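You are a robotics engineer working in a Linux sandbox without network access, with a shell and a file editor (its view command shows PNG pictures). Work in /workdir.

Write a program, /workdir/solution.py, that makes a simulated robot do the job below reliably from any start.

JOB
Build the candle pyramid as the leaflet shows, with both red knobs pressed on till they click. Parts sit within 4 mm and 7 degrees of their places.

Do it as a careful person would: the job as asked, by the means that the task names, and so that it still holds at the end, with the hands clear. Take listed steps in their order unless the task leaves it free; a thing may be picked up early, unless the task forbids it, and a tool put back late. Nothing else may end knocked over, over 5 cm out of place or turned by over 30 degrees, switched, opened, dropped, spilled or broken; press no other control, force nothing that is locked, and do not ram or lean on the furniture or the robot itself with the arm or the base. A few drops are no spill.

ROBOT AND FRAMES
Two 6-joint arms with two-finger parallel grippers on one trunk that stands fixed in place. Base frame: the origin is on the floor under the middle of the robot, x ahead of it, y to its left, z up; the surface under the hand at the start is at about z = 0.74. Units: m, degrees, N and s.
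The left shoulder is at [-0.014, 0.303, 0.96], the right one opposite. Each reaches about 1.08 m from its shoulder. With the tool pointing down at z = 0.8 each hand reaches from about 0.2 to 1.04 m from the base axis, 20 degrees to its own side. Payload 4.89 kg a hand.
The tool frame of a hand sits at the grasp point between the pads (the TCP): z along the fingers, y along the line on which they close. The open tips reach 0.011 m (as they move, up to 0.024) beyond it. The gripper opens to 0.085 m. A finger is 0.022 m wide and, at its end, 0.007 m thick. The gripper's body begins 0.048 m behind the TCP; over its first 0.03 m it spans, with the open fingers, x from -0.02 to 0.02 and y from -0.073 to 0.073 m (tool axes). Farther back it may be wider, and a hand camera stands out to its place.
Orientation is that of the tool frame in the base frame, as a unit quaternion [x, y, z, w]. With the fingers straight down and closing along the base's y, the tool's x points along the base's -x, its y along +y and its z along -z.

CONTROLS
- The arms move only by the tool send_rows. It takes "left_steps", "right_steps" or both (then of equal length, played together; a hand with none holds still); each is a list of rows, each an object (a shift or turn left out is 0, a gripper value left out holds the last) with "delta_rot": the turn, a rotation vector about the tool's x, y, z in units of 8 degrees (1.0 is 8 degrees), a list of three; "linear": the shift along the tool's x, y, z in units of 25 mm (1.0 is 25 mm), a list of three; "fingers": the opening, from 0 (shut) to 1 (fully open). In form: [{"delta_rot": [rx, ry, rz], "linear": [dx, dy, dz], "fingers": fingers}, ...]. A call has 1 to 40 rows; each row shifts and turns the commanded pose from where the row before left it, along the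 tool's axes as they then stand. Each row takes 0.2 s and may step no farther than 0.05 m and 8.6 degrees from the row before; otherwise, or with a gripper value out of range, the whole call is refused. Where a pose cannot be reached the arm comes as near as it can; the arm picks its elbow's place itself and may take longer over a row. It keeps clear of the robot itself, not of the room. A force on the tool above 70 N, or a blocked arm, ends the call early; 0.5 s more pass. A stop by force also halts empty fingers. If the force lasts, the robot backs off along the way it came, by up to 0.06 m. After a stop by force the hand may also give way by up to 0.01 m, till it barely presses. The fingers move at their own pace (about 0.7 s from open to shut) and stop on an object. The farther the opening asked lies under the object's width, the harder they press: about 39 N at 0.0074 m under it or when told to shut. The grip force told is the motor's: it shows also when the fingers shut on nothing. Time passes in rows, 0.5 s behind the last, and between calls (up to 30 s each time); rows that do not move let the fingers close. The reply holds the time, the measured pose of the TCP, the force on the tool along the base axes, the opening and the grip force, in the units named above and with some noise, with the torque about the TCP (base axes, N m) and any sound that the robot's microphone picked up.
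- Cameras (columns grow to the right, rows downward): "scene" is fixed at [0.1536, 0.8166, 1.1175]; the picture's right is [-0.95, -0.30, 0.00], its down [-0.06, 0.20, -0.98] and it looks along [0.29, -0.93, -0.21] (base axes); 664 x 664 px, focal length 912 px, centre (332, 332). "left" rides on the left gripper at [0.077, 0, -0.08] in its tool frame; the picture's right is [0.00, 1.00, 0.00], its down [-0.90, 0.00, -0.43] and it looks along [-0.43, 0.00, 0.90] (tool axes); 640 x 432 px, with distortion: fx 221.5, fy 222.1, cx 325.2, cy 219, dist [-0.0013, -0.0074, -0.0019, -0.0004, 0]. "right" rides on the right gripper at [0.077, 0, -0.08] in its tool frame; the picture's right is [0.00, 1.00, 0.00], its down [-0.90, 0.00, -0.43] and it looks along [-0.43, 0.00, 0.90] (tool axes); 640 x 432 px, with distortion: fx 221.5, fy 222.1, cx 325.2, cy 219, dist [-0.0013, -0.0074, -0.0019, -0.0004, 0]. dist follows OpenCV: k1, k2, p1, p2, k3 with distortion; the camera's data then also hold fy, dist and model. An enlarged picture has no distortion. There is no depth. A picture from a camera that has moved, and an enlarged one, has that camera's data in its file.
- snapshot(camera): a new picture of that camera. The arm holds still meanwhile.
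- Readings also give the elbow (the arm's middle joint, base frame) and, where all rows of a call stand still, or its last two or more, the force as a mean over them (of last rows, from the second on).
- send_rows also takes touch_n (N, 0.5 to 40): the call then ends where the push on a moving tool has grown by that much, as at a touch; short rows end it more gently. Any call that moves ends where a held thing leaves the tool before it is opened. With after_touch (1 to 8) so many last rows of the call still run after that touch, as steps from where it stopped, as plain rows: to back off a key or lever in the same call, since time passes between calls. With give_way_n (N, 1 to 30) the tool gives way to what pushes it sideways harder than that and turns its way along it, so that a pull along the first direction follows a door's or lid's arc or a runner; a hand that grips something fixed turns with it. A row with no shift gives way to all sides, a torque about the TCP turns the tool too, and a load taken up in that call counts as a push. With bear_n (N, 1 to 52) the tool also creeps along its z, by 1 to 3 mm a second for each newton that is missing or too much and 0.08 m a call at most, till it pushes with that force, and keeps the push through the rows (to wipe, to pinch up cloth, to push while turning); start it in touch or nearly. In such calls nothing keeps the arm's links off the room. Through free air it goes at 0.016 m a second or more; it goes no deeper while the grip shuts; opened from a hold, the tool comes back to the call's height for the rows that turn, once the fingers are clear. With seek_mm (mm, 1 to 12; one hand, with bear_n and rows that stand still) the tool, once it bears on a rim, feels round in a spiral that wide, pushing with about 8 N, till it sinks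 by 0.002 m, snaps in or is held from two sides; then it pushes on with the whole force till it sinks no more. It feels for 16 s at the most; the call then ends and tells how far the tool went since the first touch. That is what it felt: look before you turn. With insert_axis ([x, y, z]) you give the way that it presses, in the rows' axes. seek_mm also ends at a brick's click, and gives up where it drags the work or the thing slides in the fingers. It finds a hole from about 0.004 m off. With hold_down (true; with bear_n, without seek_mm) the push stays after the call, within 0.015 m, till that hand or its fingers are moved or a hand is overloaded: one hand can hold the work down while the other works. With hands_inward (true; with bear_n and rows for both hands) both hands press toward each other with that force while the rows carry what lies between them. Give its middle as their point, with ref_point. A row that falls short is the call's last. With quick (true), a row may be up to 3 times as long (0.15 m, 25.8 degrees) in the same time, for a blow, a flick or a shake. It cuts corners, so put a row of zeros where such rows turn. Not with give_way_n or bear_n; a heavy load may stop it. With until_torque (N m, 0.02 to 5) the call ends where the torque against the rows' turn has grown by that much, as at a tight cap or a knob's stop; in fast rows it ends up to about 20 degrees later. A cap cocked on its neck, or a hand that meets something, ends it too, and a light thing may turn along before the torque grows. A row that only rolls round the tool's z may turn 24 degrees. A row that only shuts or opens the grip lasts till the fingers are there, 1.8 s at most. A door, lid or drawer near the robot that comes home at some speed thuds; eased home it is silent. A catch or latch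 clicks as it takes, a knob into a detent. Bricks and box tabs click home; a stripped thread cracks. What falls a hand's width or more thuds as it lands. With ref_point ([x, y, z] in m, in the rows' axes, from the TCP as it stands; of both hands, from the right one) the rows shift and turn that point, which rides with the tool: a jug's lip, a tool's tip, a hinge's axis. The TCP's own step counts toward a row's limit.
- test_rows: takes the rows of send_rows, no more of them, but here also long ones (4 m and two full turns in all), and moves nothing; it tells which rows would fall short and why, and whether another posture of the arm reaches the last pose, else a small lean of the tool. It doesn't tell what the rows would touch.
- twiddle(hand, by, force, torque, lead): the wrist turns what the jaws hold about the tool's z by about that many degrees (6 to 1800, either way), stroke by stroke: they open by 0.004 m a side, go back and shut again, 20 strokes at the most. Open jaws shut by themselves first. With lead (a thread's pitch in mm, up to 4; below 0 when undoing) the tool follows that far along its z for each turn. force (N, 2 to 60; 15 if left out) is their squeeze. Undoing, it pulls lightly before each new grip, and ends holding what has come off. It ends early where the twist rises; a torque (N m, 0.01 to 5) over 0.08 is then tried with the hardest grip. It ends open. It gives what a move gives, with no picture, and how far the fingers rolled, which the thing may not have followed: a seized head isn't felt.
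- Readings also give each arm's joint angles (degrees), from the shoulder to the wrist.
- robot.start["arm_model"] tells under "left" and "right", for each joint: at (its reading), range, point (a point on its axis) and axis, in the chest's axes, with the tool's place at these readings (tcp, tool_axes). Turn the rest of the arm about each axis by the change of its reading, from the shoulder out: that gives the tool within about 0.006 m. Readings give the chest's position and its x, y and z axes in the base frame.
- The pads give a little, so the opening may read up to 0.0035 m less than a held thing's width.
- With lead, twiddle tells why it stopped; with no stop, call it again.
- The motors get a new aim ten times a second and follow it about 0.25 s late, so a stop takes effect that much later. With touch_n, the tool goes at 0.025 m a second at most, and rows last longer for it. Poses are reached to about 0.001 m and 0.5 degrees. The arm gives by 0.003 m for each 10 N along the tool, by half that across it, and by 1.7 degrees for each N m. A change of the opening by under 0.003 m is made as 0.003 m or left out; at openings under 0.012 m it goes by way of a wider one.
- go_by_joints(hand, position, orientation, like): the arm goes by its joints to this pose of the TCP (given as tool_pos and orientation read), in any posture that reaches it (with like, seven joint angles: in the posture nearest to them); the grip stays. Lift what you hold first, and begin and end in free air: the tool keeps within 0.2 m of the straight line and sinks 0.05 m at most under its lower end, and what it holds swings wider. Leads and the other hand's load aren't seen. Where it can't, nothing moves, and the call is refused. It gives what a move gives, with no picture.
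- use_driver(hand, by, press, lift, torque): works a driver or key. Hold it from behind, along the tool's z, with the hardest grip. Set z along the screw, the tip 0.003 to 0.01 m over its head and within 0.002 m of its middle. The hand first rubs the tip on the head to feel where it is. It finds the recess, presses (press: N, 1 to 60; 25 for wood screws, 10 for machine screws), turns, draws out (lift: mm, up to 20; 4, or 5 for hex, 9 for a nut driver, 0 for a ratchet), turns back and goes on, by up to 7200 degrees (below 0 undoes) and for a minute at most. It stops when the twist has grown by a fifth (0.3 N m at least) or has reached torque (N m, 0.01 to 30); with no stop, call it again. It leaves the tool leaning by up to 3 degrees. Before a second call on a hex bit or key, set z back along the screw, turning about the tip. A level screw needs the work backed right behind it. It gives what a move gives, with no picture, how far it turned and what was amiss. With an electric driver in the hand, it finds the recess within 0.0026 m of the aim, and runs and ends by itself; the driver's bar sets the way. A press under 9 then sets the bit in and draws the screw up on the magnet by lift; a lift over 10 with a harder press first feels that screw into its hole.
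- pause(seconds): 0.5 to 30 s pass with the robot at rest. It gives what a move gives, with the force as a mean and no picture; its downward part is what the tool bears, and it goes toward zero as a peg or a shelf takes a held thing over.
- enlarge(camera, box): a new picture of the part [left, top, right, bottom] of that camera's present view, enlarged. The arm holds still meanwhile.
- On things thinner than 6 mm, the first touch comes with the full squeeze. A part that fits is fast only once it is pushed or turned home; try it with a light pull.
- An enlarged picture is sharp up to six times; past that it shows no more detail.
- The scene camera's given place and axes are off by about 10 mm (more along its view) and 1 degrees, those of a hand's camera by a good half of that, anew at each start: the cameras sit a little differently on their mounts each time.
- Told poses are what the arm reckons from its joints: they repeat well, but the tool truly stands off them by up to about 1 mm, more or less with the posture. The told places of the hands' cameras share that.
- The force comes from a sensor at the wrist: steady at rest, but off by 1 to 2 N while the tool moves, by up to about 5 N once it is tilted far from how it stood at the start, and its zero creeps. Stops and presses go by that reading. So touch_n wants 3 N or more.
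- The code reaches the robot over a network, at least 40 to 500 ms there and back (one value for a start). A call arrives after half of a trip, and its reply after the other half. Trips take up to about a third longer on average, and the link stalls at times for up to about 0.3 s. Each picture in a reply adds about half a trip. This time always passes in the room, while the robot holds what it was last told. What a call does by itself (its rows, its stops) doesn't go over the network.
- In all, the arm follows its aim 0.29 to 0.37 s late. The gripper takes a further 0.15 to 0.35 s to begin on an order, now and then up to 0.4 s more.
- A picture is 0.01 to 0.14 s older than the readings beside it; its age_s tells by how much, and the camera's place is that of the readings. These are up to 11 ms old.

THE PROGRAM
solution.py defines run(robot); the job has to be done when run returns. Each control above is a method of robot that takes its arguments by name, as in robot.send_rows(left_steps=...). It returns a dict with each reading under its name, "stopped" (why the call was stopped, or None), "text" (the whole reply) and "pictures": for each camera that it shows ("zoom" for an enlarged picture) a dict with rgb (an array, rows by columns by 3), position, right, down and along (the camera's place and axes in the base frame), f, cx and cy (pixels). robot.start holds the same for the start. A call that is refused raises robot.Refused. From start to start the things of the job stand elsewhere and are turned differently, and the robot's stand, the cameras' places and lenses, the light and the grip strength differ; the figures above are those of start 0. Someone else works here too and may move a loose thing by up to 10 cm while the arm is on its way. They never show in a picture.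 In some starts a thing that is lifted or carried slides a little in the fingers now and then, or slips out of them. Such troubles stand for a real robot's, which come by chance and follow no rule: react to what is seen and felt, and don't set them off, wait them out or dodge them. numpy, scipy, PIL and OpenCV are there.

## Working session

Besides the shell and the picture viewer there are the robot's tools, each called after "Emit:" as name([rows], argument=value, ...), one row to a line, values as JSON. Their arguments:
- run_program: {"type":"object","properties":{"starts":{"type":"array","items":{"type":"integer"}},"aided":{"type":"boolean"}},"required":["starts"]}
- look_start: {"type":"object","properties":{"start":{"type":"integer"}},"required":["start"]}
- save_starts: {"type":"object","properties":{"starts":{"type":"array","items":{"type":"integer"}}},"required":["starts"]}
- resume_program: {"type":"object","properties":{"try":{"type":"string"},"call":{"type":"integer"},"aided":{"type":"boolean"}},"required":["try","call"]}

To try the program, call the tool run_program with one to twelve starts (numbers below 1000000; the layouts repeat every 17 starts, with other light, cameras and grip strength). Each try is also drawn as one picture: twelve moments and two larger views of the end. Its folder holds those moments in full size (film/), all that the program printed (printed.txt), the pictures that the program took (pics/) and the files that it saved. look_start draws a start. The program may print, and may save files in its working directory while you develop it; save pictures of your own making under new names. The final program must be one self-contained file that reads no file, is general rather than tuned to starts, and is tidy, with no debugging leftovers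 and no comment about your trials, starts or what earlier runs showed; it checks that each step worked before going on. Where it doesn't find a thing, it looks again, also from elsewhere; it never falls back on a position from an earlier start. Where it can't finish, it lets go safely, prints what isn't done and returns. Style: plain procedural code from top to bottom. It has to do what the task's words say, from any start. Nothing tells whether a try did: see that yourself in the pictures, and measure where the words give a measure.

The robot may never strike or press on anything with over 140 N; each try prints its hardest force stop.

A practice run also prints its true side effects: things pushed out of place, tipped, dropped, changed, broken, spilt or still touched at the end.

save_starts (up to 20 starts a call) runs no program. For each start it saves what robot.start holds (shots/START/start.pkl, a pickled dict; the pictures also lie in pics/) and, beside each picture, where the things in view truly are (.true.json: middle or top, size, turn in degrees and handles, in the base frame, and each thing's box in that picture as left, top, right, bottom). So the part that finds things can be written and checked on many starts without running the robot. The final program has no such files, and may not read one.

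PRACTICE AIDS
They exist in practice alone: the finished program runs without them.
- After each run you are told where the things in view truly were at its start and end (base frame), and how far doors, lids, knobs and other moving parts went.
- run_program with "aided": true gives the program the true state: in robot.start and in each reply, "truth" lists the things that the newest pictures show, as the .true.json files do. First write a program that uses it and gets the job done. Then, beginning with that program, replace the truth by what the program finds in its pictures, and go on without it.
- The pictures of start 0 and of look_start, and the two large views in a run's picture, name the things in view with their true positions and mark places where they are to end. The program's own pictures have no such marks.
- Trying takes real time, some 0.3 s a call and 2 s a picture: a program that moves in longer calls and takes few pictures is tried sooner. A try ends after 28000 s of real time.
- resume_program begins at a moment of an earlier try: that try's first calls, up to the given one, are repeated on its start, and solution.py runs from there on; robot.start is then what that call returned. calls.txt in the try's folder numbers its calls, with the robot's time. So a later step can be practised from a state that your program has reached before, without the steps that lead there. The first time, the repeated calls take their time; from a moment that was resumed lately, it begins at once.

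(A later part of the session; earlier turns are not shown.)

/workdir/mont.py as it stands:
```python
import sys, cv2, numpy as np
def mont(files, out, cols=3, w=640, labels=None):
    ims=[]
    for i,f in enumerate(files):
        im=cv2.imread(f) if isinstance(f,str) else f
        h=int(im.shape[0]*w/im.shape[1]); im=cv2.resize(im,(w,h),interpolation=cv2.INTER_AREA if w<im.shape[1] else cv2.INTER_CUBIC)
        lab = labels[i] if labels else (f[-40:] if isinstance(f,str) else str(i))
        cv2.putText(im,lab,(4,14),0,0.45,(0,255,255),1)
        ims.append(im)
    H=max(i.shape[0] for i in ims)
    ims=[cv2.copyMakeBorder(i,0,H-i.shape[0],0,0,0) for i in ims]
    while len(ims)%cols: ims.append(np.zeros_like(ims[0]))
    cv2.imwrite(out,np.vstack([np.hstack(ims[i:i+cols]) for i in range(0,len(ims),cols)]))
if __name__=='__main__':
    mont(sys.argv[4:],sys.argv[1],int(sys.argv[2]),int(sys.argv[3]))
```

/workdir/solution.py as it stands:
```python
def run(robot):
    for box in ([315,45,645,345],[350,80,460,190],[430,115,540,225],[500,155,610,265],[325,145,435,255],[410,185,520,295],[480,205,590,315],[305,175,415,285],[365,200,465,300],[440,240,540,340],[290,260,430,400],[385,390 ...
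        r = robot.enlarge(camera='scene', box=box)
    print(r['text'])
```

```bash
cd /workdir; python3 - <<'EOF'
import json,pickle,numpy as np
np.set_printoptions(precision=4,suppress=True,linewidth=200)
for s in [17,19,25,36,1002,5007]:
    st=pickle.load(open(f'/workdir/shots/{s}/start.pkl','rb'))
    T={}
    for c in ('scene','left','right'):
        for t in json.load(open(f'/workdir/shots/{s}/pics/000_{c}.true.json'))['things']:
            T[(t['name'],tuple(t['centre']))]=t
    print('---',s,s%17,st['left_tool_pos'],st['right_tool_pos'], st['pictures']['scene']['position'])
    print('; '.join(f"{k[0].split()[-1]} {t['centre']} {t.get('yaw')}"+(f" T{t.get('tilt')}" if t.get('tilt') else '') for k,t in T.items() if k[0].split()[-1] in ('base','tree','snowman','wheel')))
from scipy.spatial.transform import Rotation as Ro
for s in [0,1,2,3,4,17,19]:
    st=pickle.load(open(f'/workdir/shots/{s}/start.pkl','rb'))
    for h in ('left','right'):
        p=st['pictures'][h]
        R=Ro.from_quat(st[h+'_orientation']).as_matrix()
        print(s,h,R.T@(p['position']-np.array(st[h+'_tool_pos'])),R.T@p['along'],p['f'],p.get('fy'),p['cx'],p['cy'],p.get('dist'),p['rgb'].shape)
print(st['pictures']['left'].keys(), st['left_orientation'], repr(st['pictures']['left']['position']))
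m=st['arm_model']
for h in ('left','right'):
    P=np.array(m[h]['point']);A=np.array(m[h]['axis']);n=A[1]
    def pl(v): return v-n*(v@n)
    print(h,np.linalg.norm(pl(P[3]-P[1])),np.linalg.norm(pl(P[4]-P[3])),(P[6]-P[0])@n,(P[6]-P[5])@A[5],(P[6]-P[5])@A[6],np.linalg.norm(P[6]-m[h]['tcp']), (P[1]-P[0])@n,(P[3]-P[0])@n,(P[4]-P[0])@n,(P[5]-P[0])@n)
    print(m[h]['at'],A[[0,1,4,5,6]].tolist())
EOF
python3 mont.py v/a.png 4 480 shots/{1,2,4,5,6,8,11,13}/pics/000_{left,right}.png
```

```text
--- 17 0 [0.4724, -0.042, 1.0012] [0.4622, -0.5203, 1.0835] [0.1953 0.4589 1.1081]
base [0.518, -0.315, 0.751] 41.0; tree [0.302, -0.012, 0.752] 87.0 T99; snowman [0.652, -0.155, 0.751] 86.0 T99; wheel [0.531, -0.691, 0.778] 93.0
--- 19 2 [0.5604, 0.2447, 1.0117] [0.6428, -0.1942, 0.9878] [-0.0079  0.1223  1.2708]
base [0.729, 0.023, 0.751] -48.0; tree [0.497, 0.008, 0.751] -58.0 T99; snowman [0.664, 0.111, 0.758] 53.0 T57; wheel [1.057, -0.205, 0.778] 145.0
--- 25 8 [0.6073, 0.3304, 0.9829] [0.5347, -0.1675, 1.0538] [ 0.4932 -0.2747  1.7349]
base [0.651, 0.062, 0.751] -158.0; tree [0.565, 0.315, 0.753] 130.0 T90; snowman [0.465, 0.045, 0.751] 44.0 T99; wheel [0.911, -0.171, 0.778] -55.0
--- 36 2 [0.5555, 0.3354, 1.0788] [0.5272, -0.1899, 1.0537] [ 0.904  -0.9416  1.1163]
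base [0.729, 0.023, 0.751] -48.0; tree [0.497, 0.008, 0.751] -58.0 T99; snowman [0.664, 0.111, 0.758] 53.0 T57; wheel [1.057, -0.205, 0.778] 145.0
--- 1002 16 [0.672, 0.3983, 1.0218] [0.5508, -0.1037, 1.0909] [ 0.7431 -0.8423  1.0856]
base [0.65, 0.023, 0.751] -45.0; tree [0.514, 0.066, 0.752] 101.0 T99; snowman [0.301, 0.244, 0.751] 37.0 T99; wheel [0.915, -0.182, 0.778] -133.0
--- 5007 9 [0.5407, 0.2459, 1.0164] [0.546, -0.1287, 1.0547] [ 0.8682 -0.8635  1.2581]
base [0.682, 0.018, 0.751] -40.0; tree [0.565, 0.061, 0.751] -2.0 T99; snowman [0.474, 0.095, 0.777] -44.0; wheel [1.004, -0.221, 0.778] 148.0
0 left [ 0.0754 -0.0001 -0.0792] [-0.4304 -0.001   0.9027] 221.5 222.1 325.2 219.0 [-0.0013 -0.0074 -0.0019 -0.0004  0.    ] (432, 640, 3)
0 right [ 0.0768 -0.0004 -0.0796] [-0.4292 -0.002   0.9032] 221.5 222.1 325.2 219.0 [-0.0013 -0.0074 -0.0019 -0.0004  0.    ] (432, 640, 3)
1 left [ 0.0759  0.0001 -0.0794] [-0.4299 -0.0009  0.9028] 221.5 222.1 325.2 219.0 [-0.0013 -0.0074 -0.0019 -0.0004  0.    ] (432, 640, 3)
1 right [ 0.0766 -0.0003 -0.0794] [-0.4296 -0.0016  0.9031] 221.5 222.1 325.2 219.0 [-0.0013 -0.0074 -0.0019 -0.0004  0.    ] (432, 640, 3)
2 left [ 0.0757  0.0007 -0.0794] [-0.4298  0.0011  0.903 ] 221.5 222.1 325.2 219.0 [-0.0013 -0.0074 -0.0019 -0.0004  0.    ] (432, 640, 3)
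2 right [ 0.0766 -0.0004 -0.0794] [-0.4304  0.0014  0.9026] 221.5 222.1 325.2 219.0 [-0.0013 -0.0074 -0.0019 -0.0004  0.    ] (432, 640, 3)
3 left [ 0.0755  0.0004 -0.0793] [-0.4283  0.0013  0.9037] 221.5 222.1 325.2 219.0 [-0.0013 -0.0074 -0.0019 -0.0004  0.    ] (432, 640, 3)
3 right [ 0.0769 -0.0004 -0.0796] [-0.4284  0.0003  0.9036] 221.5 222.1 325.2 219.0 [-0.0013 -0.0074 -0.0019 -0.0004  0.    ] (432, 640, 3)
4 left [ 0.0759  0.0014 -0.0795] [-0.4309  0.0009  0.9024] 221.5 222.1 325.2 219.0 [-0.0013 -0.0074 -0.0019 -0.0004  0.    ] (432, 640, 3)
4 right [ 0.0766 -0.0001 -0.0795] [-0.4311  0.0001  0.9023] 221.5 222.1 325.2 219.0 [-0.0013 -0.0074 -0.0019 -0.0004  0.    ] (432, 640, 3)
17 left [ 0.0781  0.0002 -0.0793] [-0.431   0.0012  0.9024] 221.5 222.1 325.2 219.0 [-0.0013 -0.0074 -0.0019 -0.0004  0.    ] (432, 640, 3)
17 right [ 0.077   0.0004 -0.0797] [-0.431   0.0012  0.9024] 221.5 222.1 325.2 219.0 [-0.0013 -0.0074 -0.0019 -0.0004  0.    ] (432, 640, 3)
19 left [ 0.0756  0.0009 -0.0794] [-0.4301 -0.0004  0.9029] 221.5 222.1 325.2 219.0 [-0.0013 -0.0074 -0.0019 -0.0004  0.    ] (432, 640, 3)
19 right [ 0.0766 -0.0004 -0.0793] [-0.4303 -0.0001  0.9026] 221.5 222.1 325.2 219.0 [-0.0013 -0.0074 -0.0019 -0.0004  0.    ] (432, 640, 3)
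dict_keys(['position', 'right', 'down', 'along', 'f', 'cx', 'cy', 'fy', 'dist', 'model', 'age_s', 'rgb']) [0.001, 1.0, 0.001, 0.001] array([0.4846, 0.2456, 1.091 ])
left 0.42504215733879874 0.3919821678853358 -0.13384544999999998 0.10000599000000006 -0.10000936000000002 0.1420001760562289 -0.13795797 -0.007032690000000009 -0.0070249500000000055 -0.13404627
[4.7, 5.75, 0.0, 103.5, 109.31, 90.08, 4.59] [[0.0, 0.0, -1.0], [0.0819, 0.9966, 0.0], [-0.0819, -0.9966, 0.0], [0.9966, -0.0819, 0.0011], [-0.0012, -0.0013, 1.0]]
right 0.42501447247959023 0.3920434924425973 0.13391132999999997 -0.09991948 0.10003470000000002 0.14200003521126323 0.13801666999999995 0.007002339999999969 0.006996559999999945 0.13398191999999998
[8.79, 19.4, 0.0, 90.11, 109.47, 90.01, 8.79] [[0.0, 0.0, 1.0], [-0.1529, 0.9882, 0.0], [0.1529, -0.9882, 0.0], [-0.9882, -0.1529, 0.0006], [-0.0006, -0.0004, -1.0]]
```

View /workdir/v/a.png

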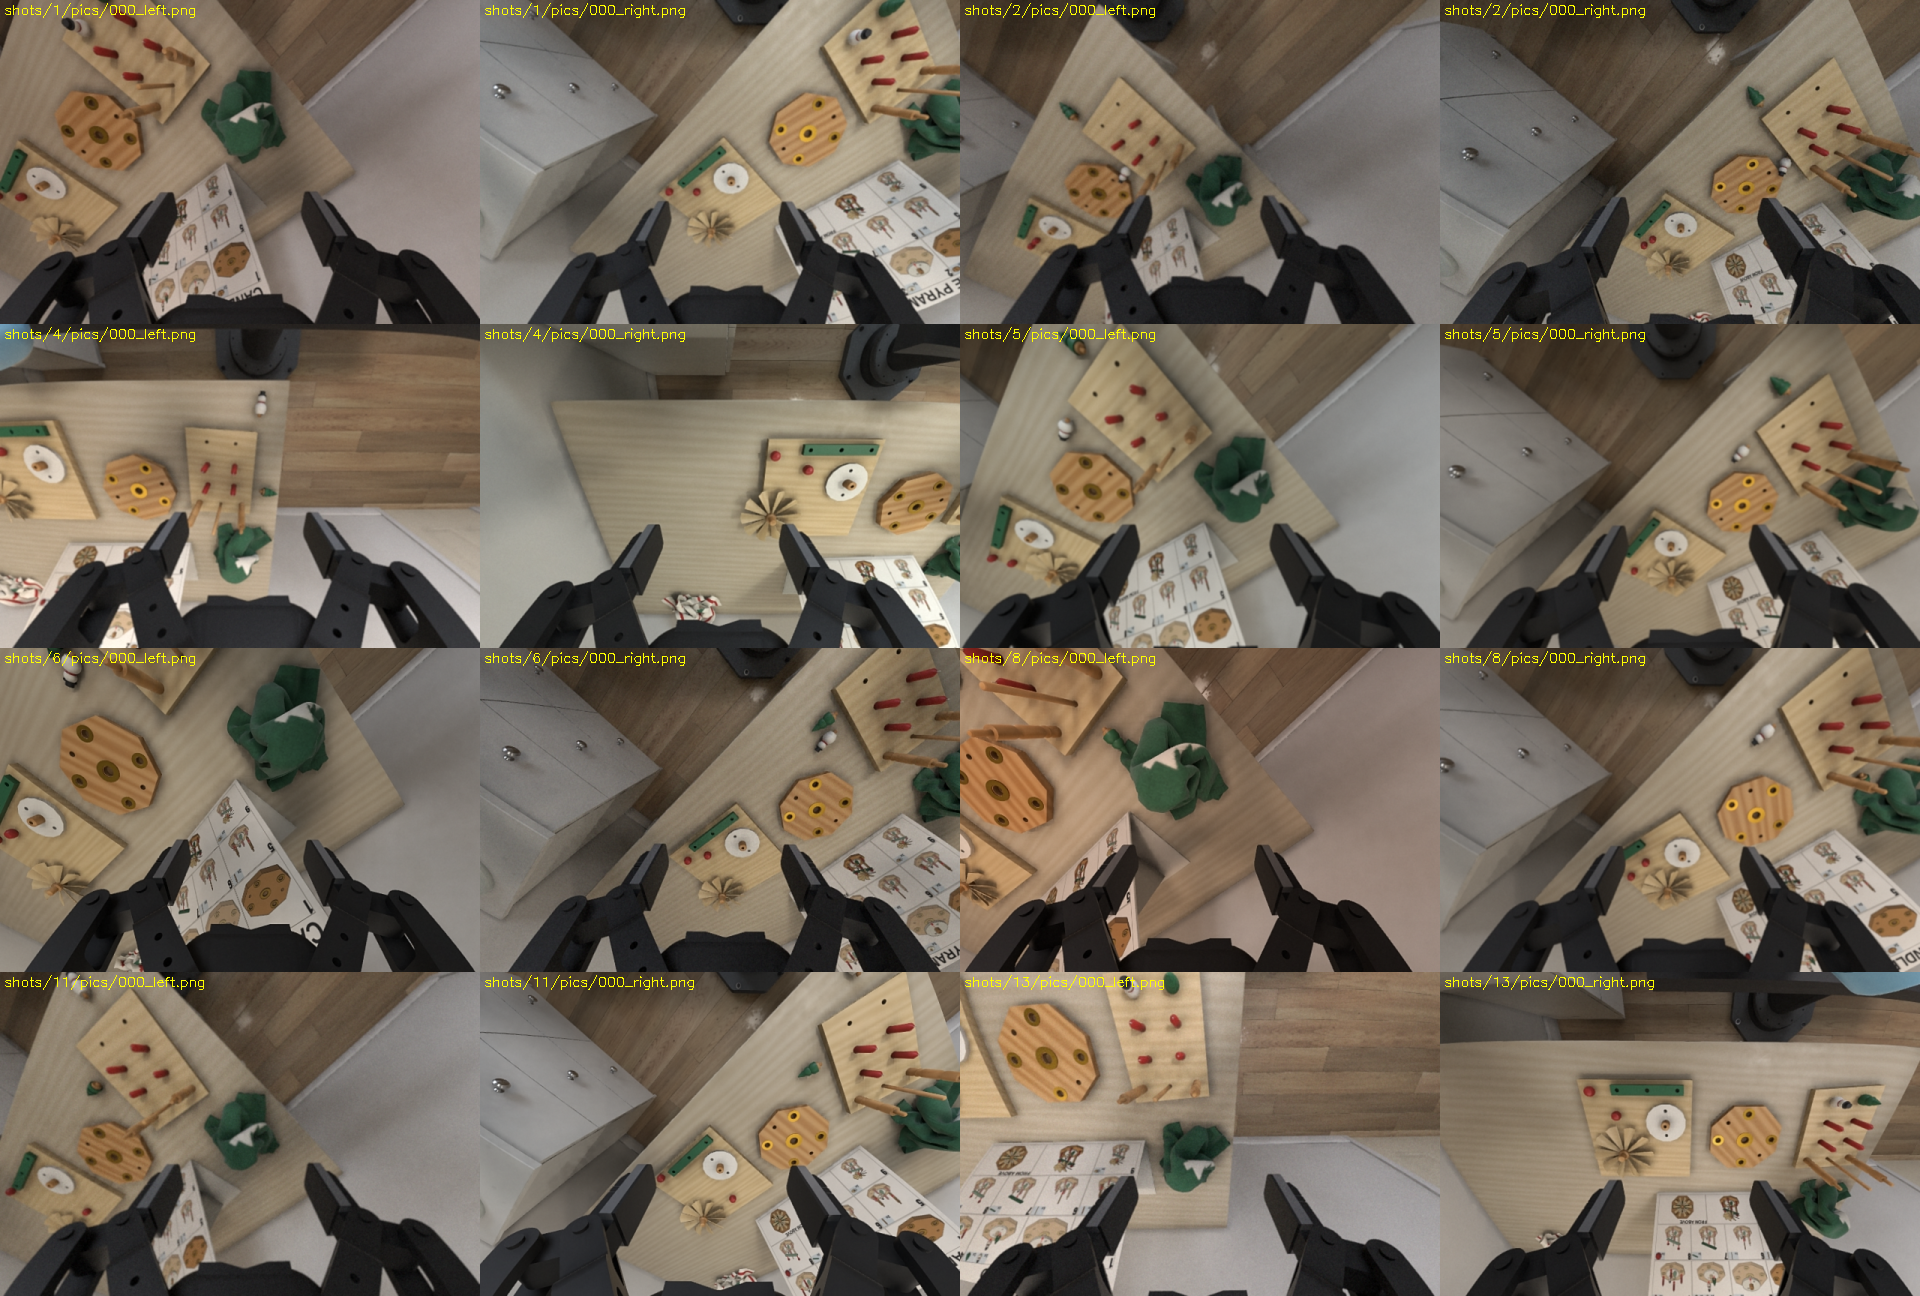

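```bash
mkdir -p /workdir/dev && cd /workdir/dev && cat > ex_lib.py <<'EOF'
import numpy as np, cv2, pickle, time
from scipy.spatial.transform import Rotation as Ro
np.set_printoptions(precision=4,suppress=True,linewidth=200)
S={}
def unit(v):
    v=np.asarray(v,float); return v/np.linalg.norm(v)
def rot(axis,deg): return Ro.from_rotvec(unit(axis)*np.radians(deg)).as_matrix()
DOWN=np.diag([-1.,1,-1])
def down(yaw,tilt=0): return rot([0,0,1],yaw)@DOWN@rot([0,1,0],tilt)
def note(r):
    for h in ('left','right'):
        if h+'_tool_pos' in r:
            S[h]=(np.array(r[h+'_tool_pos'],float),Ro.from_quat(r[h+'_orientation']).as_matrix())
    S['last']=r if 'time' in r else S.get('last')
    return r
def rows_to(p0,R0,p1,R1,step=0.04,turn=8.0,fingers=None):
    rv=Ro.from_matrix(R0.T@R1).as_rotvec()
    n=int(max(1,np.ceil(np.linalg.norm(p1-p0)/step),np.ceil(np.degrees(np.linalg.norm(rv))/turn)))
    rows=[]
    for i in range(n):
        R=R0@Ro.from_rotvec(rv*i/n).as_matrix()
        row={'linear':(R.T@(p1-p0)/n/0.025).tolist(),'delta_rot':(np.degrees(rv)/n/8).tolist()}
        if fingers is not None: row['fingers']=fingers
        rows.append(row)
    return rows
def move(robot,h,p,R=None,step=0.04,fingers=None,hold=0,say=True,**kw):
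    p=np.array(p,float)
    p0,R0=S[h]
    if R is None: R=R0
    rows=rows_to(p0,R0,p,R,step,fingers=fingers)+[{}]*hold
    t=time.time()
    for i in range(0,len(rows),40):
        r=note(robot.send_rows(**{h+'_steps':rows[i:i+40]},**kw))
    if say: print(f"move {h} {p} err {(S[h][0]-p)*1000} rot {np.degrees(Ro.from_matrix(R.T@S[h][1]).as_rotvec())} F {r[h+'_contact_force']} w {r[h+'_gripper_width']} {r[h+'_gripper_force']} t {r['time']} real {time.time()-t:.1f} stop {r['stopped']} pics {list(r.get('pictures',{}))}")
    return r
def grip(robot,h,f,n=1):
    r=note(robot.send_rows(**{h+'_steps':[{'fingers':f}]*n}))
    print('grip',f,r[h+'_gripper_width'],r[h+'_gripper_force'],r[h+'_contact_force'],r['time'])
    return r
N=[0]
def keep(pic,tag,h):
    N[0]+=1
    d=dict(pic); d['tool']=S.get(h); d['hand']=h; d['tag']=tag; d['width']=S['last'].get(h+'_gripper_width')
    cv2.imwrite(f'x{N[0]:03d}_{tag}.png',d.pop('rgb')[:,:,::-1])
    pickle.dump(d,open(f'x{N[0]:03d}_{tag}.pkl','wb'))
def snap(robot,h,tag):
    t=time.time()
    r=robot.snapshot(camera=h); keep(r['pictures'][h],tag,h); print('snap',tag,f'{time.time()-t:.1f}'); return r['pictures'][h]
def proj(pic,P):
    d=np.asarray(P,float)-pic['position']
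    return np.array([pic['cx']+pic['f']*(d@pic['right'])/(d@pic['along']),pic['cy']+pic['f']*(d@pic['down'])/(d@pic['along'])]),d@pic['along']
def handcam(h):
    p,R=S[h]
    return dict(position=p+R@[0.077,0,-0.08],right=R[:,1],down=R@[-0.9026,0,-0.4305],along=R@[-0.4305,0,0.9026],f=221.5,cx=325.2,cy=219.)
def zoom(robot,h,P,r,tag,cam=None):
    uv,z=proj(cam or handcam(h),P); s=(cam or handcam(h))['f']*r/z
    box=[int(max(0,uv[0]-s)),int(max(0,uv[1]-s)),int(min(640,uv[0]+s)),int(min(664 if cam else 432,uv[1]+s))]
    t=time.time()
    q=robot.enlarge(camera=h,box=box); keep(q['pictures']['zoom'],tag,h); print('zoom',tag,box,q['pictures']['zoom']['rgb'].shape,q['text'][:60],f'{time.time()-t:.1f}'); return q['pictures']['zoom']
def aim(P,dist,yaw,tilt=0):
    R=down(yaw,tilt)
    return np.asarray(P,float)-dist*(R@[-0.4305,0,0.9026])-R@[0.077,0,-0.08],R
EOF
cat > ex1.py <<'EOF'
def run(robot):
    note(robot.start)
    B=np.array([0.639,0.068,0.76])
    r=move(robot,'left',[0.40,0.55,1.05],down(0))
    print(r['text'])
    print({k:v for k,v in r.items() if k not in('text','pictures','truth')})
    for i,(yaw,tilt,d) in enumerate([(0,0,.3),(45,0,.22),(45,25,.3),(135,0,.22),(-45,0,.22),(-110,0,.22),(-45,25,.22),(45,25,.2)]):
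        p,R=aim(B,d,yaw,tilt)
        p=p; move(robot,'right',p,R,hold=2)
        pic=snap(robot,'right',f'base{i}')
        print(S['right'][1].T@(pic['position']-S['right'][0]))
        zoom(robot,'right',B,0.105,f'basez{i}')
EOF
cat ex_lib.py ex1.py > ../solution.py
```

```text
(no output)
```

Emit:
run_program(starts=[1])

```text
start 1: the program ran to its end; ended at 28 s after 25 calls; force stops 0; side effects: none; picture: runs/005_start1/film.png
truly, at the start (base frame, m): pyramid base middle [0.639, 0.068, 0.751], turned -53.0 degrees; thin candle middle [0.429, 0.209, 0.778], turned -45.0 degrees; thin candle middle [0.478, 0.159, 0.778], turned -45.0 degrees; thin candle middle [0.469, 0.248, 0.778], turned -45.0 degrees; thin candle middle [0.518, 0.198, 0.778], turned -45.0 degrees; turned pillar middle [0.492, 0.306, 0.814], turned -45.0 degrees; turned pillar middle [0.576, 0.22, 0.814], turned -45.0 degrees; wooden tree middle [0.388, 0.169, 0.778], turned -45.0 degrees; wooden snowman middle [0.437, 0.119, 0.777], turned -45.0 degrees; thin spindle middle [0.534, 0.263, 0.817], turned -45.0 degrees; white turntable middle [0.772, -0.127, 0.767], turned -48.0 degrees; green beam middle [0.737, -0.213, 0.764], turned -48.0 degrees; vane wheel middle [0.968, -0.19, 0.778], turned -121.0 degrees; round knob middle [0.816, -0.229, 0.768], turned 132.0 degrees; round knob middle [0.816, -0.311, 0.768], turned -80.0 degrees; green t-shirt middle [0.614, 0.416, 0.775], its own corners (two of the hem, then the upper outer ends) [[0.56, 0.332, 0.742], [0.634, 0.386, 0.741], [0.715, 0.417, 0.741], [0.521, 0.461, 0.741]], the middle of its top edge [0.655, 0.512, 0.748], 22% lying open
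truly, at the end (base frame, m): pyramid base middle [0.639, 0.068, 0.751], turned -53.0 degrees; thin candle middle [0.429, 0.209, 0.778], turned -45.0 degrees; thin candle middle [0.478, 0.159, 0.778], turned -45.0 degrees; thin candle middle [0.469, 0.248, 0.778], turned -45.0 degrees; thin candle middle [0.518, 0.198, 0.778], turned -45.0 degrees; turned pillar middle [0.492, 0.306, 0.814], turned -45.0 degrees; turned pillar middle [0.576, 0.22, 0.814], turned -45.0 degrees; wooden tree middle [0.388, 0.169, 0.778], turned -45.0 degrees; wooden snowman middle [0.437, 0.119, 0.777], turned -45.0 degrees; thin spindle middle [0.534, 0.263, 0.817], turned -45.0 degrees; white turntable middle [0.772, -0.127, 0.767], turned -48.0 degrees; green beam middle [0.737, -0.213, 0.764], turned -48.0 degrees; vane wheel middle [0.968, -0.19, 0.778], turned -121.0 degrees; round knob middle [0.816, -0.229, 0.768], turned 132.0 degrees; round knob middle [0.816, -0.311, 0.768], turned -80.0 degrees; small peg board middle [0.473, 0.204, 0.749], turned -45.0 degrees
, -210.0], 'chest position': [-0.0002, 0.0001, 0.96], 'chest axes': [[1.0, 0.0001, 0.0], [-0.0001, 1.0, 0.0], [0.0, 0.0, 1.0]]}
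move right [0.5868 0.068  0.9508] err [ 0.15  0.5  -0.28] rot [0. 0. 0.] F [0.0, -0.4, 0.0] w 0.0853 0.1 t 4.7 real 1.5 stop None pics []
snap base0 0.7
[ 0.0769 -0.0004 -0.0796]
zoom basez0 [247, 141, 402, 296] (435, 640, 3) 2.81 times; it has an f, cx and cy of its own 0.6
move right [0.6265 0.0555 0.8786] err [0.2229 0.2229 0.528 ] rot [0.0182 0.2556 0.0776] F [0.2, -0.2, 0.0] w 0.0853 0.0 t 7.7 real 1.8 stop None pics []
snap base1 0.6
[ 0.0773 -0.0004 -0.0795]
zoom basez1 [219, 113, 430, 324] (435, 640, 3) 2.06 times; it has an f, cx and cy of its own 0.6
move right [0.6626 0.0916 0.9549] err [-3.0913 -3.5913 -5.4449] rot [-0.0515 -2.0379  0.1271] F [-1.0, 0.6, -0.4] w 0.0853 0.0 t 10.3 real 1.2 stop None pics []
snap base2 0.8
[ 0.0772 -0.0005 -0.0795]
zoom basez2 [246, 138, 404, 296] (435, 640, 3) 2.76 times; it has an f, cx and cy of its own 0.6
move right [0.6515 0.0555 0.8786] err [ 0.1771 -0.5771  0.528 ] rot [-0.0877 -0.2117 -0.2273] F [0.1, -0.3, 0.0] w 0.0853 0.1 t 14.5 real 2.3 stop None pics []
snap base3 0.8
[ 0.0771  0.0001 -0.0797]
zoom basez3 [219, 113, 430, 324] (435, 640, 3) 2.06 times; it has an f, cx and cy of its own 0.8
move right [0.6265 0.0805 0.8786] err [ 14.2229 -14.8229   0.528 ] rot [  0.0213  -0.2993 109.8179] F [0.2, -0.7, -0.1] w 0.0853 0.0 t 17.9 real 1.7 stop None pics []
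snap base4 0.8
[ 0.0769  0.0006 -0.0794]
zoom basez4 [212, 93, 431, 311] (435, 640, 3) 2.00 times; it has an f, cx and cy of its own 0.7
move right [0.6451 0.0846 0.8786] err [ -4.6572 -17.942    0.328 ] rot [-0.1252 -0.2312 44.9299] F [-0.1, -0.6, -0.2] w 0.0853 0.0 t 19.6 real 0.7 stop None pics []
snap base5 0.7
[ 0.0769  0.0006 -0.0797]
zoom basez5 [213, 93, 432, 311] (435, 640, 3) 2.00 times; it has an f, cx and cy of its own 0.6
move right [0.6631 0.0439 0.8749] err [-22.784   23.884    4.3527] rot [-23.913  -17.0746 107.9635] F [-0.1, -0.3, 0.0] w 0.0853 0.2 t 21.2 real 0.6 stop None pics []
snap base6 0.6
[ 0.0769  0.0006 -0.0794]
zoom basez6 [215, 93, 433, 311] (435, 640, 3) 2.00 times; it has an f, cx and cy of its own 0.6
move right [0.6632 0.0922 0.8549] err [ 0.2928 -0.5072 -0.4479] rot [ 0.2693 -0.1531 -0.2433] F [-0.7, 0.2, 0.7] w 0.0853 0.1 t 27.2 real 3.3 stop None pics []
snap base7 0.7
[ 0.077  -0.0005 -0.0794]
zoom basez7 [209, 102, 442, 335] (435, 640, 3) 1.87 times; it has an f, cx and cy of its own 0.6
```

```bash
cd /workdir; ls runs/005_start1 | head -20; head -c 3000 runs/005_start1/printed.txt; d=runs/005_start1; python3 mont.py v/a.png 3 640 $d/x001*png $d/x002*png $d/x004*png $d/x006*png $d/x008*png $d/x016*png
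```

```text
calls.txt
film
film.png
pics
printed.txt
solution.py
x001_base0.pkl
x001_base0.png
x002_basez0.pkl
x002_basez0.png
x003_base1.pkl
x003_base1.png
x004_basez1.pkl
x004_basez1.png
x005_base2.pkl
x005_base2.png
x006_basez2.pkl
x006_basez2.png
x007_base3.pkl
x007_base3.png
move left [0.4  0.55 1.05] err [ 0.1 -0.4 -0.4] rot [ 0.2292 -0.1146 -0.2292] F [-0.7, 0.0, 0.5] w 0.0853 0.1 t 2.1 real 1.3 stop None pics []
time: 2.1
left_tool_pos: [0.4001, 0.5496, 1.0496]
left_orientation: [-0.002, 1.0, -0.002, 0.001]
left_contact_force: [-0.7, 0.0, 0.5]
left_ft_torque: [0.0, -0.1, 0.0]
left_gripper_width: 0.0853
left_gripper_force: 0.1
left_joint angles: [-42.6, -20.4, 0.0, 120.2, 99.8, 89.8, -42.5]
left_elbow: [-0.044, 0.3151, 1.3579]
right_tool_pos: [0.6136, -0.1487, 1.0908]
right_orientation: [0.0, 1.0, 0.0, 0.0]
right_contact_force: [0.0, -0.2, -0.2]
right_ft_torque: [0.01, 0.01, 0.0]
right_gripper_width: 0.0853
right_gripper_force: 0.0
right_joint angles: [13.6, 15.2, 0.0, 80.2, 95.4, 90.0, 13.6]
right_elbow: [0.1671, -0.387, 1.37]
left joints allow a turn about the tool's z of: [130.0, -210.0]
chest position: [-0.0002, 0.0001, 0.96]
chest axes: [[1.0, 0.0001, 0.0], [-0.0001, 1.0, 0.0], [0.0, 0.0, 1.0]]
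{'stopped': None, 'time': 2.1, 'left_tool_pos': [0.4001, 0.5496, 1.0496], 'left_orientation': [-0.002, 1.0, -0.002, 0.001], 'left_contact_force': [-0.7, 0.0, 0.5], 'left_ft_torque': [0.0, -0.1, 0.0], 'left_gripper_width': 0.0853, 'left_gripper_force': 0.1, 'left_joint angles': [-42.6, -20.4, 0.0, 120.2, 99.8, 89.8, -42.5], 'left_elbow': [-0.044, 0.3151, 1.3579], 'right_tool_pos': [0.6136, -0.1487, 1.0908], 'right_orientation': [0.0, 1.0, 0.0, 0.0], 'right_contact_force': [0.0, -0.2, -0.2], 'right_ft_torque': [0.01, 0.01, 0.0], 'right_gripper_width': 0.0853, 'right_gripper_force': 0.0, 'right_joint angles': [13.6, 15.2, 0.0, 80.2, 95.4, 90.0, 13.6], 'right_elbow': [0.1671, -0.387, 1.37], "left joints allow a turn about the tool's z of": [130.0, -210.0], 'chest position': [-0.0002, 0.0001, 0.96], 'chest axes': [[1.0, 0.0001, 0.0], [-0.0001, 1.0, 0.0], [0.0, 0.0, 1.0]]}
move right [0.5868 0.068  0.9508] err [ 0.15  0.5  -0.28] rot [0. 0. 0.] F [0.0, -0.4, 0.0] w 0.0853 0.1 t 4.7 real 1.5 stop None pics []
snap base0 0.7
[ 0.0769 -0.0004 -0.0796]
zoom basez0 [247, 141, 402, 296] (435, 640, 3) 2.81 times; it has an f, cx and cy of its own 0.6
move right [0.6265 0.0555 0.8786] err [0.2229 0.2229 0.528 ] rot [0.0182 0.2556 0.0776] F [0.2, -0.2, 0.0] w 0.0853 0.0 t 7.7 real 1.8 stop None pics []
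snap base1 0.6
[ 0.0773 -0.0004 -0.0795]
zoom basez1 [219, 113, 430, 324] (435, 640, 3) 2.06 times; it has an f, cx and cy of its own 0.6
move right [0.6626 0.0916 0.9549] err [-3.0913 -3.5913 -5.4449] rot [-0.0515 -2.0379  0.1271] F [-1.0, 0.6, -0.4] w 0.0853 0.0 t 10.3 real 1.2 stop None pics []
snap base2 0.8
[ 0.0772 -0.0005 -0.0795]
zoom basez2 [246, 138, 404, 296] (435, 640, 3) 2.76 times; it has an f, cx and cy of its own 0.6
move right [0.6515 0.0555 0.8786] err [ 0.1771 -0.5771  0.528 ] rot [-0.0877 -0.2117 -0.2273] F [0.1, -0.3, 0.0] w 0.0853 0.1 t 14.5 real 2.3 stop None pics []
snap base3 0.8
[ 0.0771  0.0001 -0.0797]
zoom basez3 [219, 113, 430, 324] (435, 640, 3) 2.06 times; it has an f, cx and cy of its own 0.8
move right 
```

View /workdir/v/a.png

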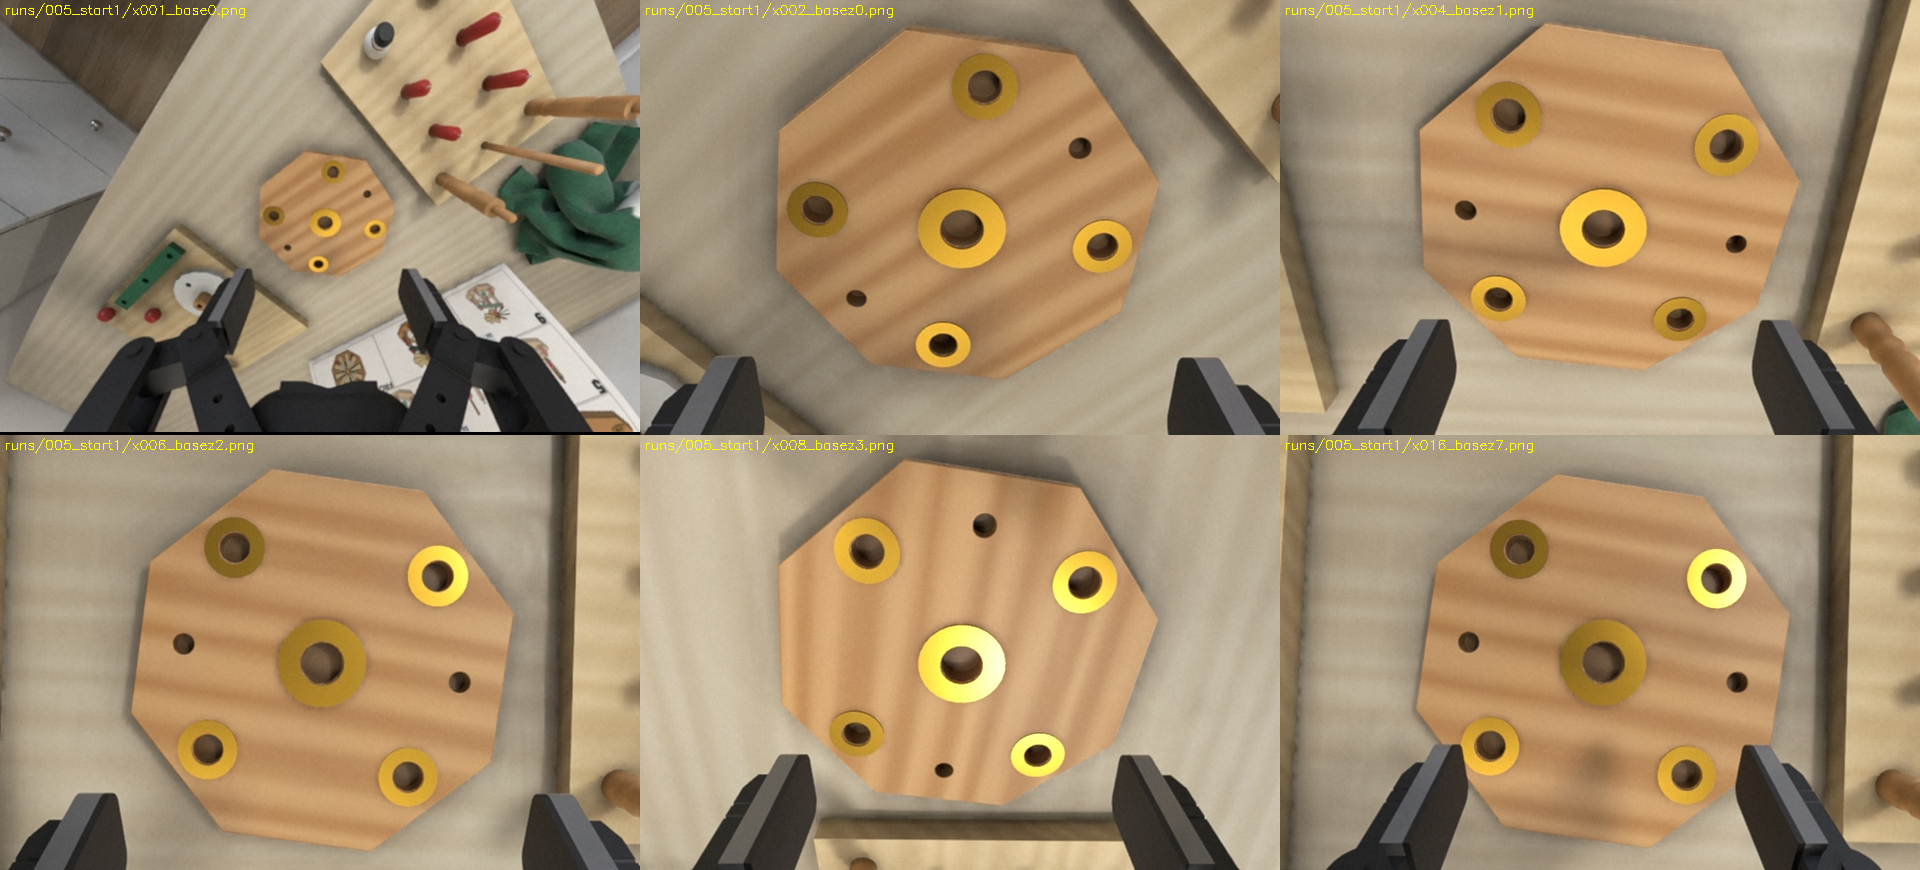

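```bash
cd /workdir/dev && cat > ex2.py <<'EOF'
def run(robot):
    note(robot.start)
    sc=robot.start['pictures']['scene']
    move(robot,'left',[0.35,0.65,1.07],down(0))
    Rs=np.column_stack([sc['along'],sc['right'],sc['down']]); Rs=Ro.from_matrix(Rs).as_matrix()
    show=sc['position']+0.45*sc['along']
    print(show,Rs)
    h='right'
    def sz(P,r,tag):
        uv,z=proj(sc,P); s=sc['f']*r/z
        q=robot.enlarge(camera='scene',box=[int(max(0,uv[0]-s)),int(max(0,uv[1]-s)),int(min(664,uv[0]+s)),int(min(664,uv[1]+s))]); keep(q['pictures']['zoom'],tag,h)
    parts=[('tree',.370,-.052,.785,.04,.0),('snow',.376,-.122,.785,.04,.0),('candle',.427,-.048,.808,.045,.02),('pillar',.538,-.014,.862,.08,.045),('spindle',.542,-.073,.877,.08,.06),
           ('turn',.435,-.535,.793,.06,.02),('beam',.352,-.575,.784,.1,.02),('knob',.415,-.658,.785,.03,.015),('wheel',.523,-.652,.809,.09,.03)]
    for name,x,y,z,r,dz in parts:
        R=down(90 if name=='beam' else 5)
        move(robot,h,[x,y,0.97],R,fingers=0.5,say=False)
        zoom(robot,h,[x,y,z-0.02],max(r,.04),name+'_far')
        move(robot,h,[x,y,z+0.04],R,hold=1,say=False)
        zoom(robot,h,[x,y,z-0.02],max(r*.7,.03),name+'_near')
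        move(robot,h,[x,y,z],R,step=0.01,touch_n=6)
        grip(robot,h,0.0)
        p=S[h][0].copy()
        move(robot,h,p+[0,0,0.03],R,step=0.01)
        move(robot,h,[x,y,1.05],R,say=False)
        snap(robot,h,name+'_held')
        move(robot,h,show-0.02*sc['down'],Rs,hold=2)
        sz(S[h][0]+dz*sc['down'],r,name+'_side')
        if name in('turn','knob','wheel','beam'):
            move(robot,h,show-0.02*sc['down'],Rs@rot([0,1,0],-35),hold=2)
            sz(S[h][0]+dz*S[h][1][:,2],r,name+'_under')
        move(robot,h,[x,y,1.05],R,say=False)
        move(robot,h,p+[0,0,0.02],R,hold=1,say=False)
        move(robot,h,p+[0,0,-0.002],R,step=0.005,touch_n=5)
        grip(robot,h,0.5)
        move(robot,h,[x,y,0.97],R,say=False)
    for i,Rr in enumerate((Rs,Rs@rot([0,0,1],90))):
        move(robot,h,show+0.06*sc['down'],Rr,hold=2)
        for f in ((1,.7,.45,.3,.1) if i==0 else (.45,)):
            grip(robot,h,f)
            sz(show,0.15,f'grip{i}_{int(f*100)}')
EOF
cat ex_lib.py ex2.py > ../solution.py
```

```text
(no output)
```

Emit:
run_program(starts=[13])

```text
start 13: the program ran to its end; ended at 334 s after 167 calls; force stops 0; side effects: none; picture: runs/006_start13/film.png
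truly, at the start (base frame, m): pyramid base middle [0.483, -0.324, 0.751], turned 46.0 degrees; thin candle middle [0.427, -0.048, 0.778], turned -85.0 degrees; thin candle middle [0.433, -0.117, 0.778], turned -85.0 degrees; thin candle middle [0.483, -0.043, 0.778], turned -85.0 degrees; thin candle middle [0.489, -0.113, 0.778], turned -85.0 degrees; turned pillar middle [0.538, -0.014, 0.814], turned -85.0 degrees; turned pillar middle [0.547, -0.133, 0.814], turned -85.0 degrees; wooden tree middle [0.37, -0.052, 0.778], turned -85.0 degrees; wooden snowman middle [0.376, -0.122, 0.777], turned -85.0 degrees; thin spindle middle [0.542, -0.073, 0.817], turned -85.0 degrees; white turntable middle [0.435, -0.535, 0.767], turned -90.0 degrees; green beam middle [0.352, -0.575, 0.764], turned -90.0 degrees; vane wheel middle [0.523, -0.652, 0.778], turned -90.0 degrees; round knob middle [0.415, -0.658, 0.768], turned -15.0 degrees; round knob middle [0.356, -0.711, 0.768], turned 115.0 degrees; green t-shirt middle [0.729, -0.04, 0.775], its own corners (two of the hem, then the upper outer ends) [[0.631, -0.061, 0.742], [0.721, -0.075, 0.741], [0.8, -0.11, 0.741], [0.694, 0.058, 0.741]], the middle of its top edge [0.826, -0.001, 0.748], 22% lying open
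truly, at the end (base frame, m): pyramid base middle [0.483, -0.324, 0.751], turned 46.0 degrees; thin candle middle [0.427, -0.048, 0.778], turned -86.0 degrees; thin candle middle [0.433, -0.117, 0.778], turned -85.0 degrees; thin candle middle [0.483, -0.043, 0.778], turned -85.0 degrees; thin candle middle [0.489, -0.113, 0.778], turned -85.0 degrees; turned pillar middle [0.538, -0.014, 0.814], turned -85.0 degrees; turned pillar middle [0.548, -0.133, 0.814], turned -85.0 degrees; wooden tree middle [0.371, -0.052, 0.778], turned -86.0 degrees; wooden snowman middle [0.376, -0.122, 0.778], turned -86.0 degrees; thin spindle middle [0.542, -0.073, 0.817], turned -85.0 degrees; white turntable middle [0.436, -0.536, 0.767], turned -90.0 degrees; green beam middle [0.354, -0.576, 0.764], turned -90.0 degrees; vane wheel middle [0.523, -0.651, 0.778], turned -90.0 degrees; round knob middle [0.416, -0.659, 0.768], turned -15.0 degrees; round knob middle [0.356, -0.711, 0.768], turned 115.0 degrees; small peg board middle [0.458, -0.08, 0.749], turned -85.0 degrees
_held 1.1
move right [0.3857 0.0179 1.0006] err [ 4.665 -0.453 -2.651] rot [0.2226 0.265  0.4918] F [0.5, -0.3, -0.5] w 0.0233 31.1 t 256.6 real 7.0 stop None pics []
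move right [0.3857 0.0179 1.0006] err [-0.335 -0.653  0.049] rot [ 0.1058 -0.1351 -0.0713] F [2.2, 0.0, -2.9] w 0.0233 30.7 t 259.7 real 3.8 stop None pics []
move right [ 0.4146 -0.658   0.7829] err [-0.1 -0.4  1.7] rot [ 0.1195 -0.1095  0.1852] F [0.4, -0.1, 0.2] w 0.0233 30.8 t 269.8 real 3.6 stop stopped in row 5 (right hand): the force on the tool changed by as much as was asked; the commanded pose now lies on the row's line, as far along as the tool got pics []
grip 0.5 0.0429 0.1 [0.7, -0.2, 0.2] 271.4
zoom wheel_far [250, 109, 398, 258] (435, 640, 3) 2.93 times; it has an f, cx and cy of its own 0.8
zoom wheel_near [238, 144, 413, 319] (435, 640, 3) 2.49 times; it has an f, cx and cy of its own 0.9
move right [ 0.523 -0.652  0.809] err [ 0.2 -0.3 -0.2] rot [ 0.1245 -0.224   0.2997] F [0.9, 0.0, 0.2] w 0.0429 0.0 t 281.3 real 2.1 stop None pics []
grip 0.0 0.0181 32.0 [0.2, 0.0, 1.0] 283.9
move right [ 0.5228 -0.6515  0.8388] err [ 0.  -0.2 -0.4] rot [ 0.1145  0.005  -0.1583] F [0.1, 0.1, -0.4] w 0.0181 30.9 t 285.8 real 3.2 stop None pics []
snap wheel_held 0.9
move right [0.3857 0.0179 1.0006] err [2.465 0.047 3.749] rot [ 0.2618 -0.2234  0.3951] F [0.5, -0.3, -0.7] w 0.0181 31.0 t 293.7 real 5.3 stop None pics []
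move right [0.3857 0.0179 1.0006] err [ 0.365 -0.053  0.049] rot [-0.2856 -0.2472 -0.3367] F [2.5, 0.0, -2.7] w 0.0181 30.8 t 296.8 real 2.8 stop None pics []
move right [ 0.5228 -0.6515  0.8068] err [0.1 0.7 2. ] rot [ 0.      0.     -0.0438] F [0.2, 0.1, 0.8] w 0.0181 31.0 t 306.9 real 3.3 stop stopped in row 5 (right hand): the force on the tool changed by as much as was asked; the commanded pose now lies on the row's line, as far along as the tool got pics []
grip 0.5 0.0425 0.1 [0.0, 0.5, 0.4] 308.7
move right [0.3804 0.0417 0.9244] err [-2.575 -0.261  0.633] rot [ 0.0563  0.0175 -0.2247] F [0.4, -0.4, -0.7] w 0.0425 0.0 t 315.9 real 3.3 stop None pics []
grip 1 0.0847 0.2 [0.2, -0.2, -0.7] 317.7
grip 0.7 0.0599 0.1 [0.6, -0.2, -0.7] 320.1
grip 0.45 0.0381 0.0 [0.4, -0.1, -0.8] 322.5
grip 0.3 0.0259 0.1 [0.6, -0.2, -0.7] 324.9
grip 0.1 0.0081 0.3 [0.4, -0.2, -0.7] 327.2
move right [0.3804 0.0417 0.9244] err [-0.475  0.139  0.033] rot [-0.0845  0.2271 -0.0656] F [0.9, 0.0, -0.7] w 0.0081 0.1 t 331.7 real 2.5 stop None pics []
grip 0.45 0.0381 0.0 [0.6, 0.0, -0.7] 333.3
```

```bash
cd /workdir; d=runs/006_start13; grep -E "^grip 0.0|stopped" $d/printed.txt | cut -c1-150; python3 mont.py v/a.png 4 480 $d/x*_side.png $d/x*_under.png; python3 mont.py v/b.png 3 560 $d/x*grip*.png; python3 mont.py v/c.png 4 480 $d/x*_near.png $d/x*_held.png
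```

```text
grip 0.0 0.0259 31.5 [0.1, -0.2, -0.2] 15.9
move right [ 0.3709 -0.052   0.7832] err [0.7 0.2 7.8] rot [-0.1145 -0.005   0.1852] F [0.2, 0.0, -0.7] w 0.0259 31.0 t 33.7 real 3.0 stop stopped in 
grip 0.0 0.0248 30.7 [-0.2, 0.3, 0.2] 47.4
move right [ 0.3765 -0.1222  0.7829] err [ 0.5 -0.1  1.8] rot [-0.234   0.1045 -0.1583] F [0.4, 0.1, 0.9] w 0.0248 30.9 t 65.6 real 3.2 stop stopped i
grip 0.0 0.0141 30.7 [0.1, -0.1, 0.6] 79.3
move right [ 0.4273 -0.0479  0.8061] err [0.2 0.1 2. ] rot [0.0995 0.3485 0.0707] F [0.3, -0.3, 0.2] w 0.0141 30.3 t 97.2 real 3.5 stop stopped in row
grip 0.0 0.0181 30.6 [0.3, -0.2, 0.4] 110.5
move right [ 0.5383 -0.0144  0.8602] err [0.3 0.2 1.9] rot [ 0.1245 -0.224  -0.0438] F [0.2, 0.1, 0.4] w 0.0181 30.9 t 128.0 real 3.1 stop stopped in 
grip 0.0 0.0081 30.8 [0.5, 0.7, 0.6] 141.2
grip 0.0 0.0218 31.2 [-0.3, 0.1, 0.6] 173.0
move right [ 0.4347 -0.5351  0.7913] err [0.4 0.  1.9] rot [-0.1195  0.1095 -0.2728] F [0.4, 0.5, 0.2] w 0.0218 31.0 t 194.4 real 3.7 stop stopped in 
grip 0.0 0.0241 30.9 [0.5, 0.2, 0.4] 209.9
grip 0.0 0.0233 30.5 [0.3, 0.0, 0.8] 247.0
move right [ 0.4146 -0.658   0.7829] err [-0.1 -0.4  1.7] rot [ 0.1195 -0.1095  0.1852] F [0.4, -0.1, 0.2] w 0.0233 30.8 t 269.8 real 3.6 stop stopped
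grip 0.0 0.0181 32.0 [0.2, 0.0, 1.0] 283.9
move right [ 0.5228 -0.6515  0.8068] err [0.1 0.7 2. ] rot [ 0.      0.     -0.0438] F [0.2, 0.1, 0.8] w 0.0181 31.0 t 306.9 real 3.3 stop stopped in 
```

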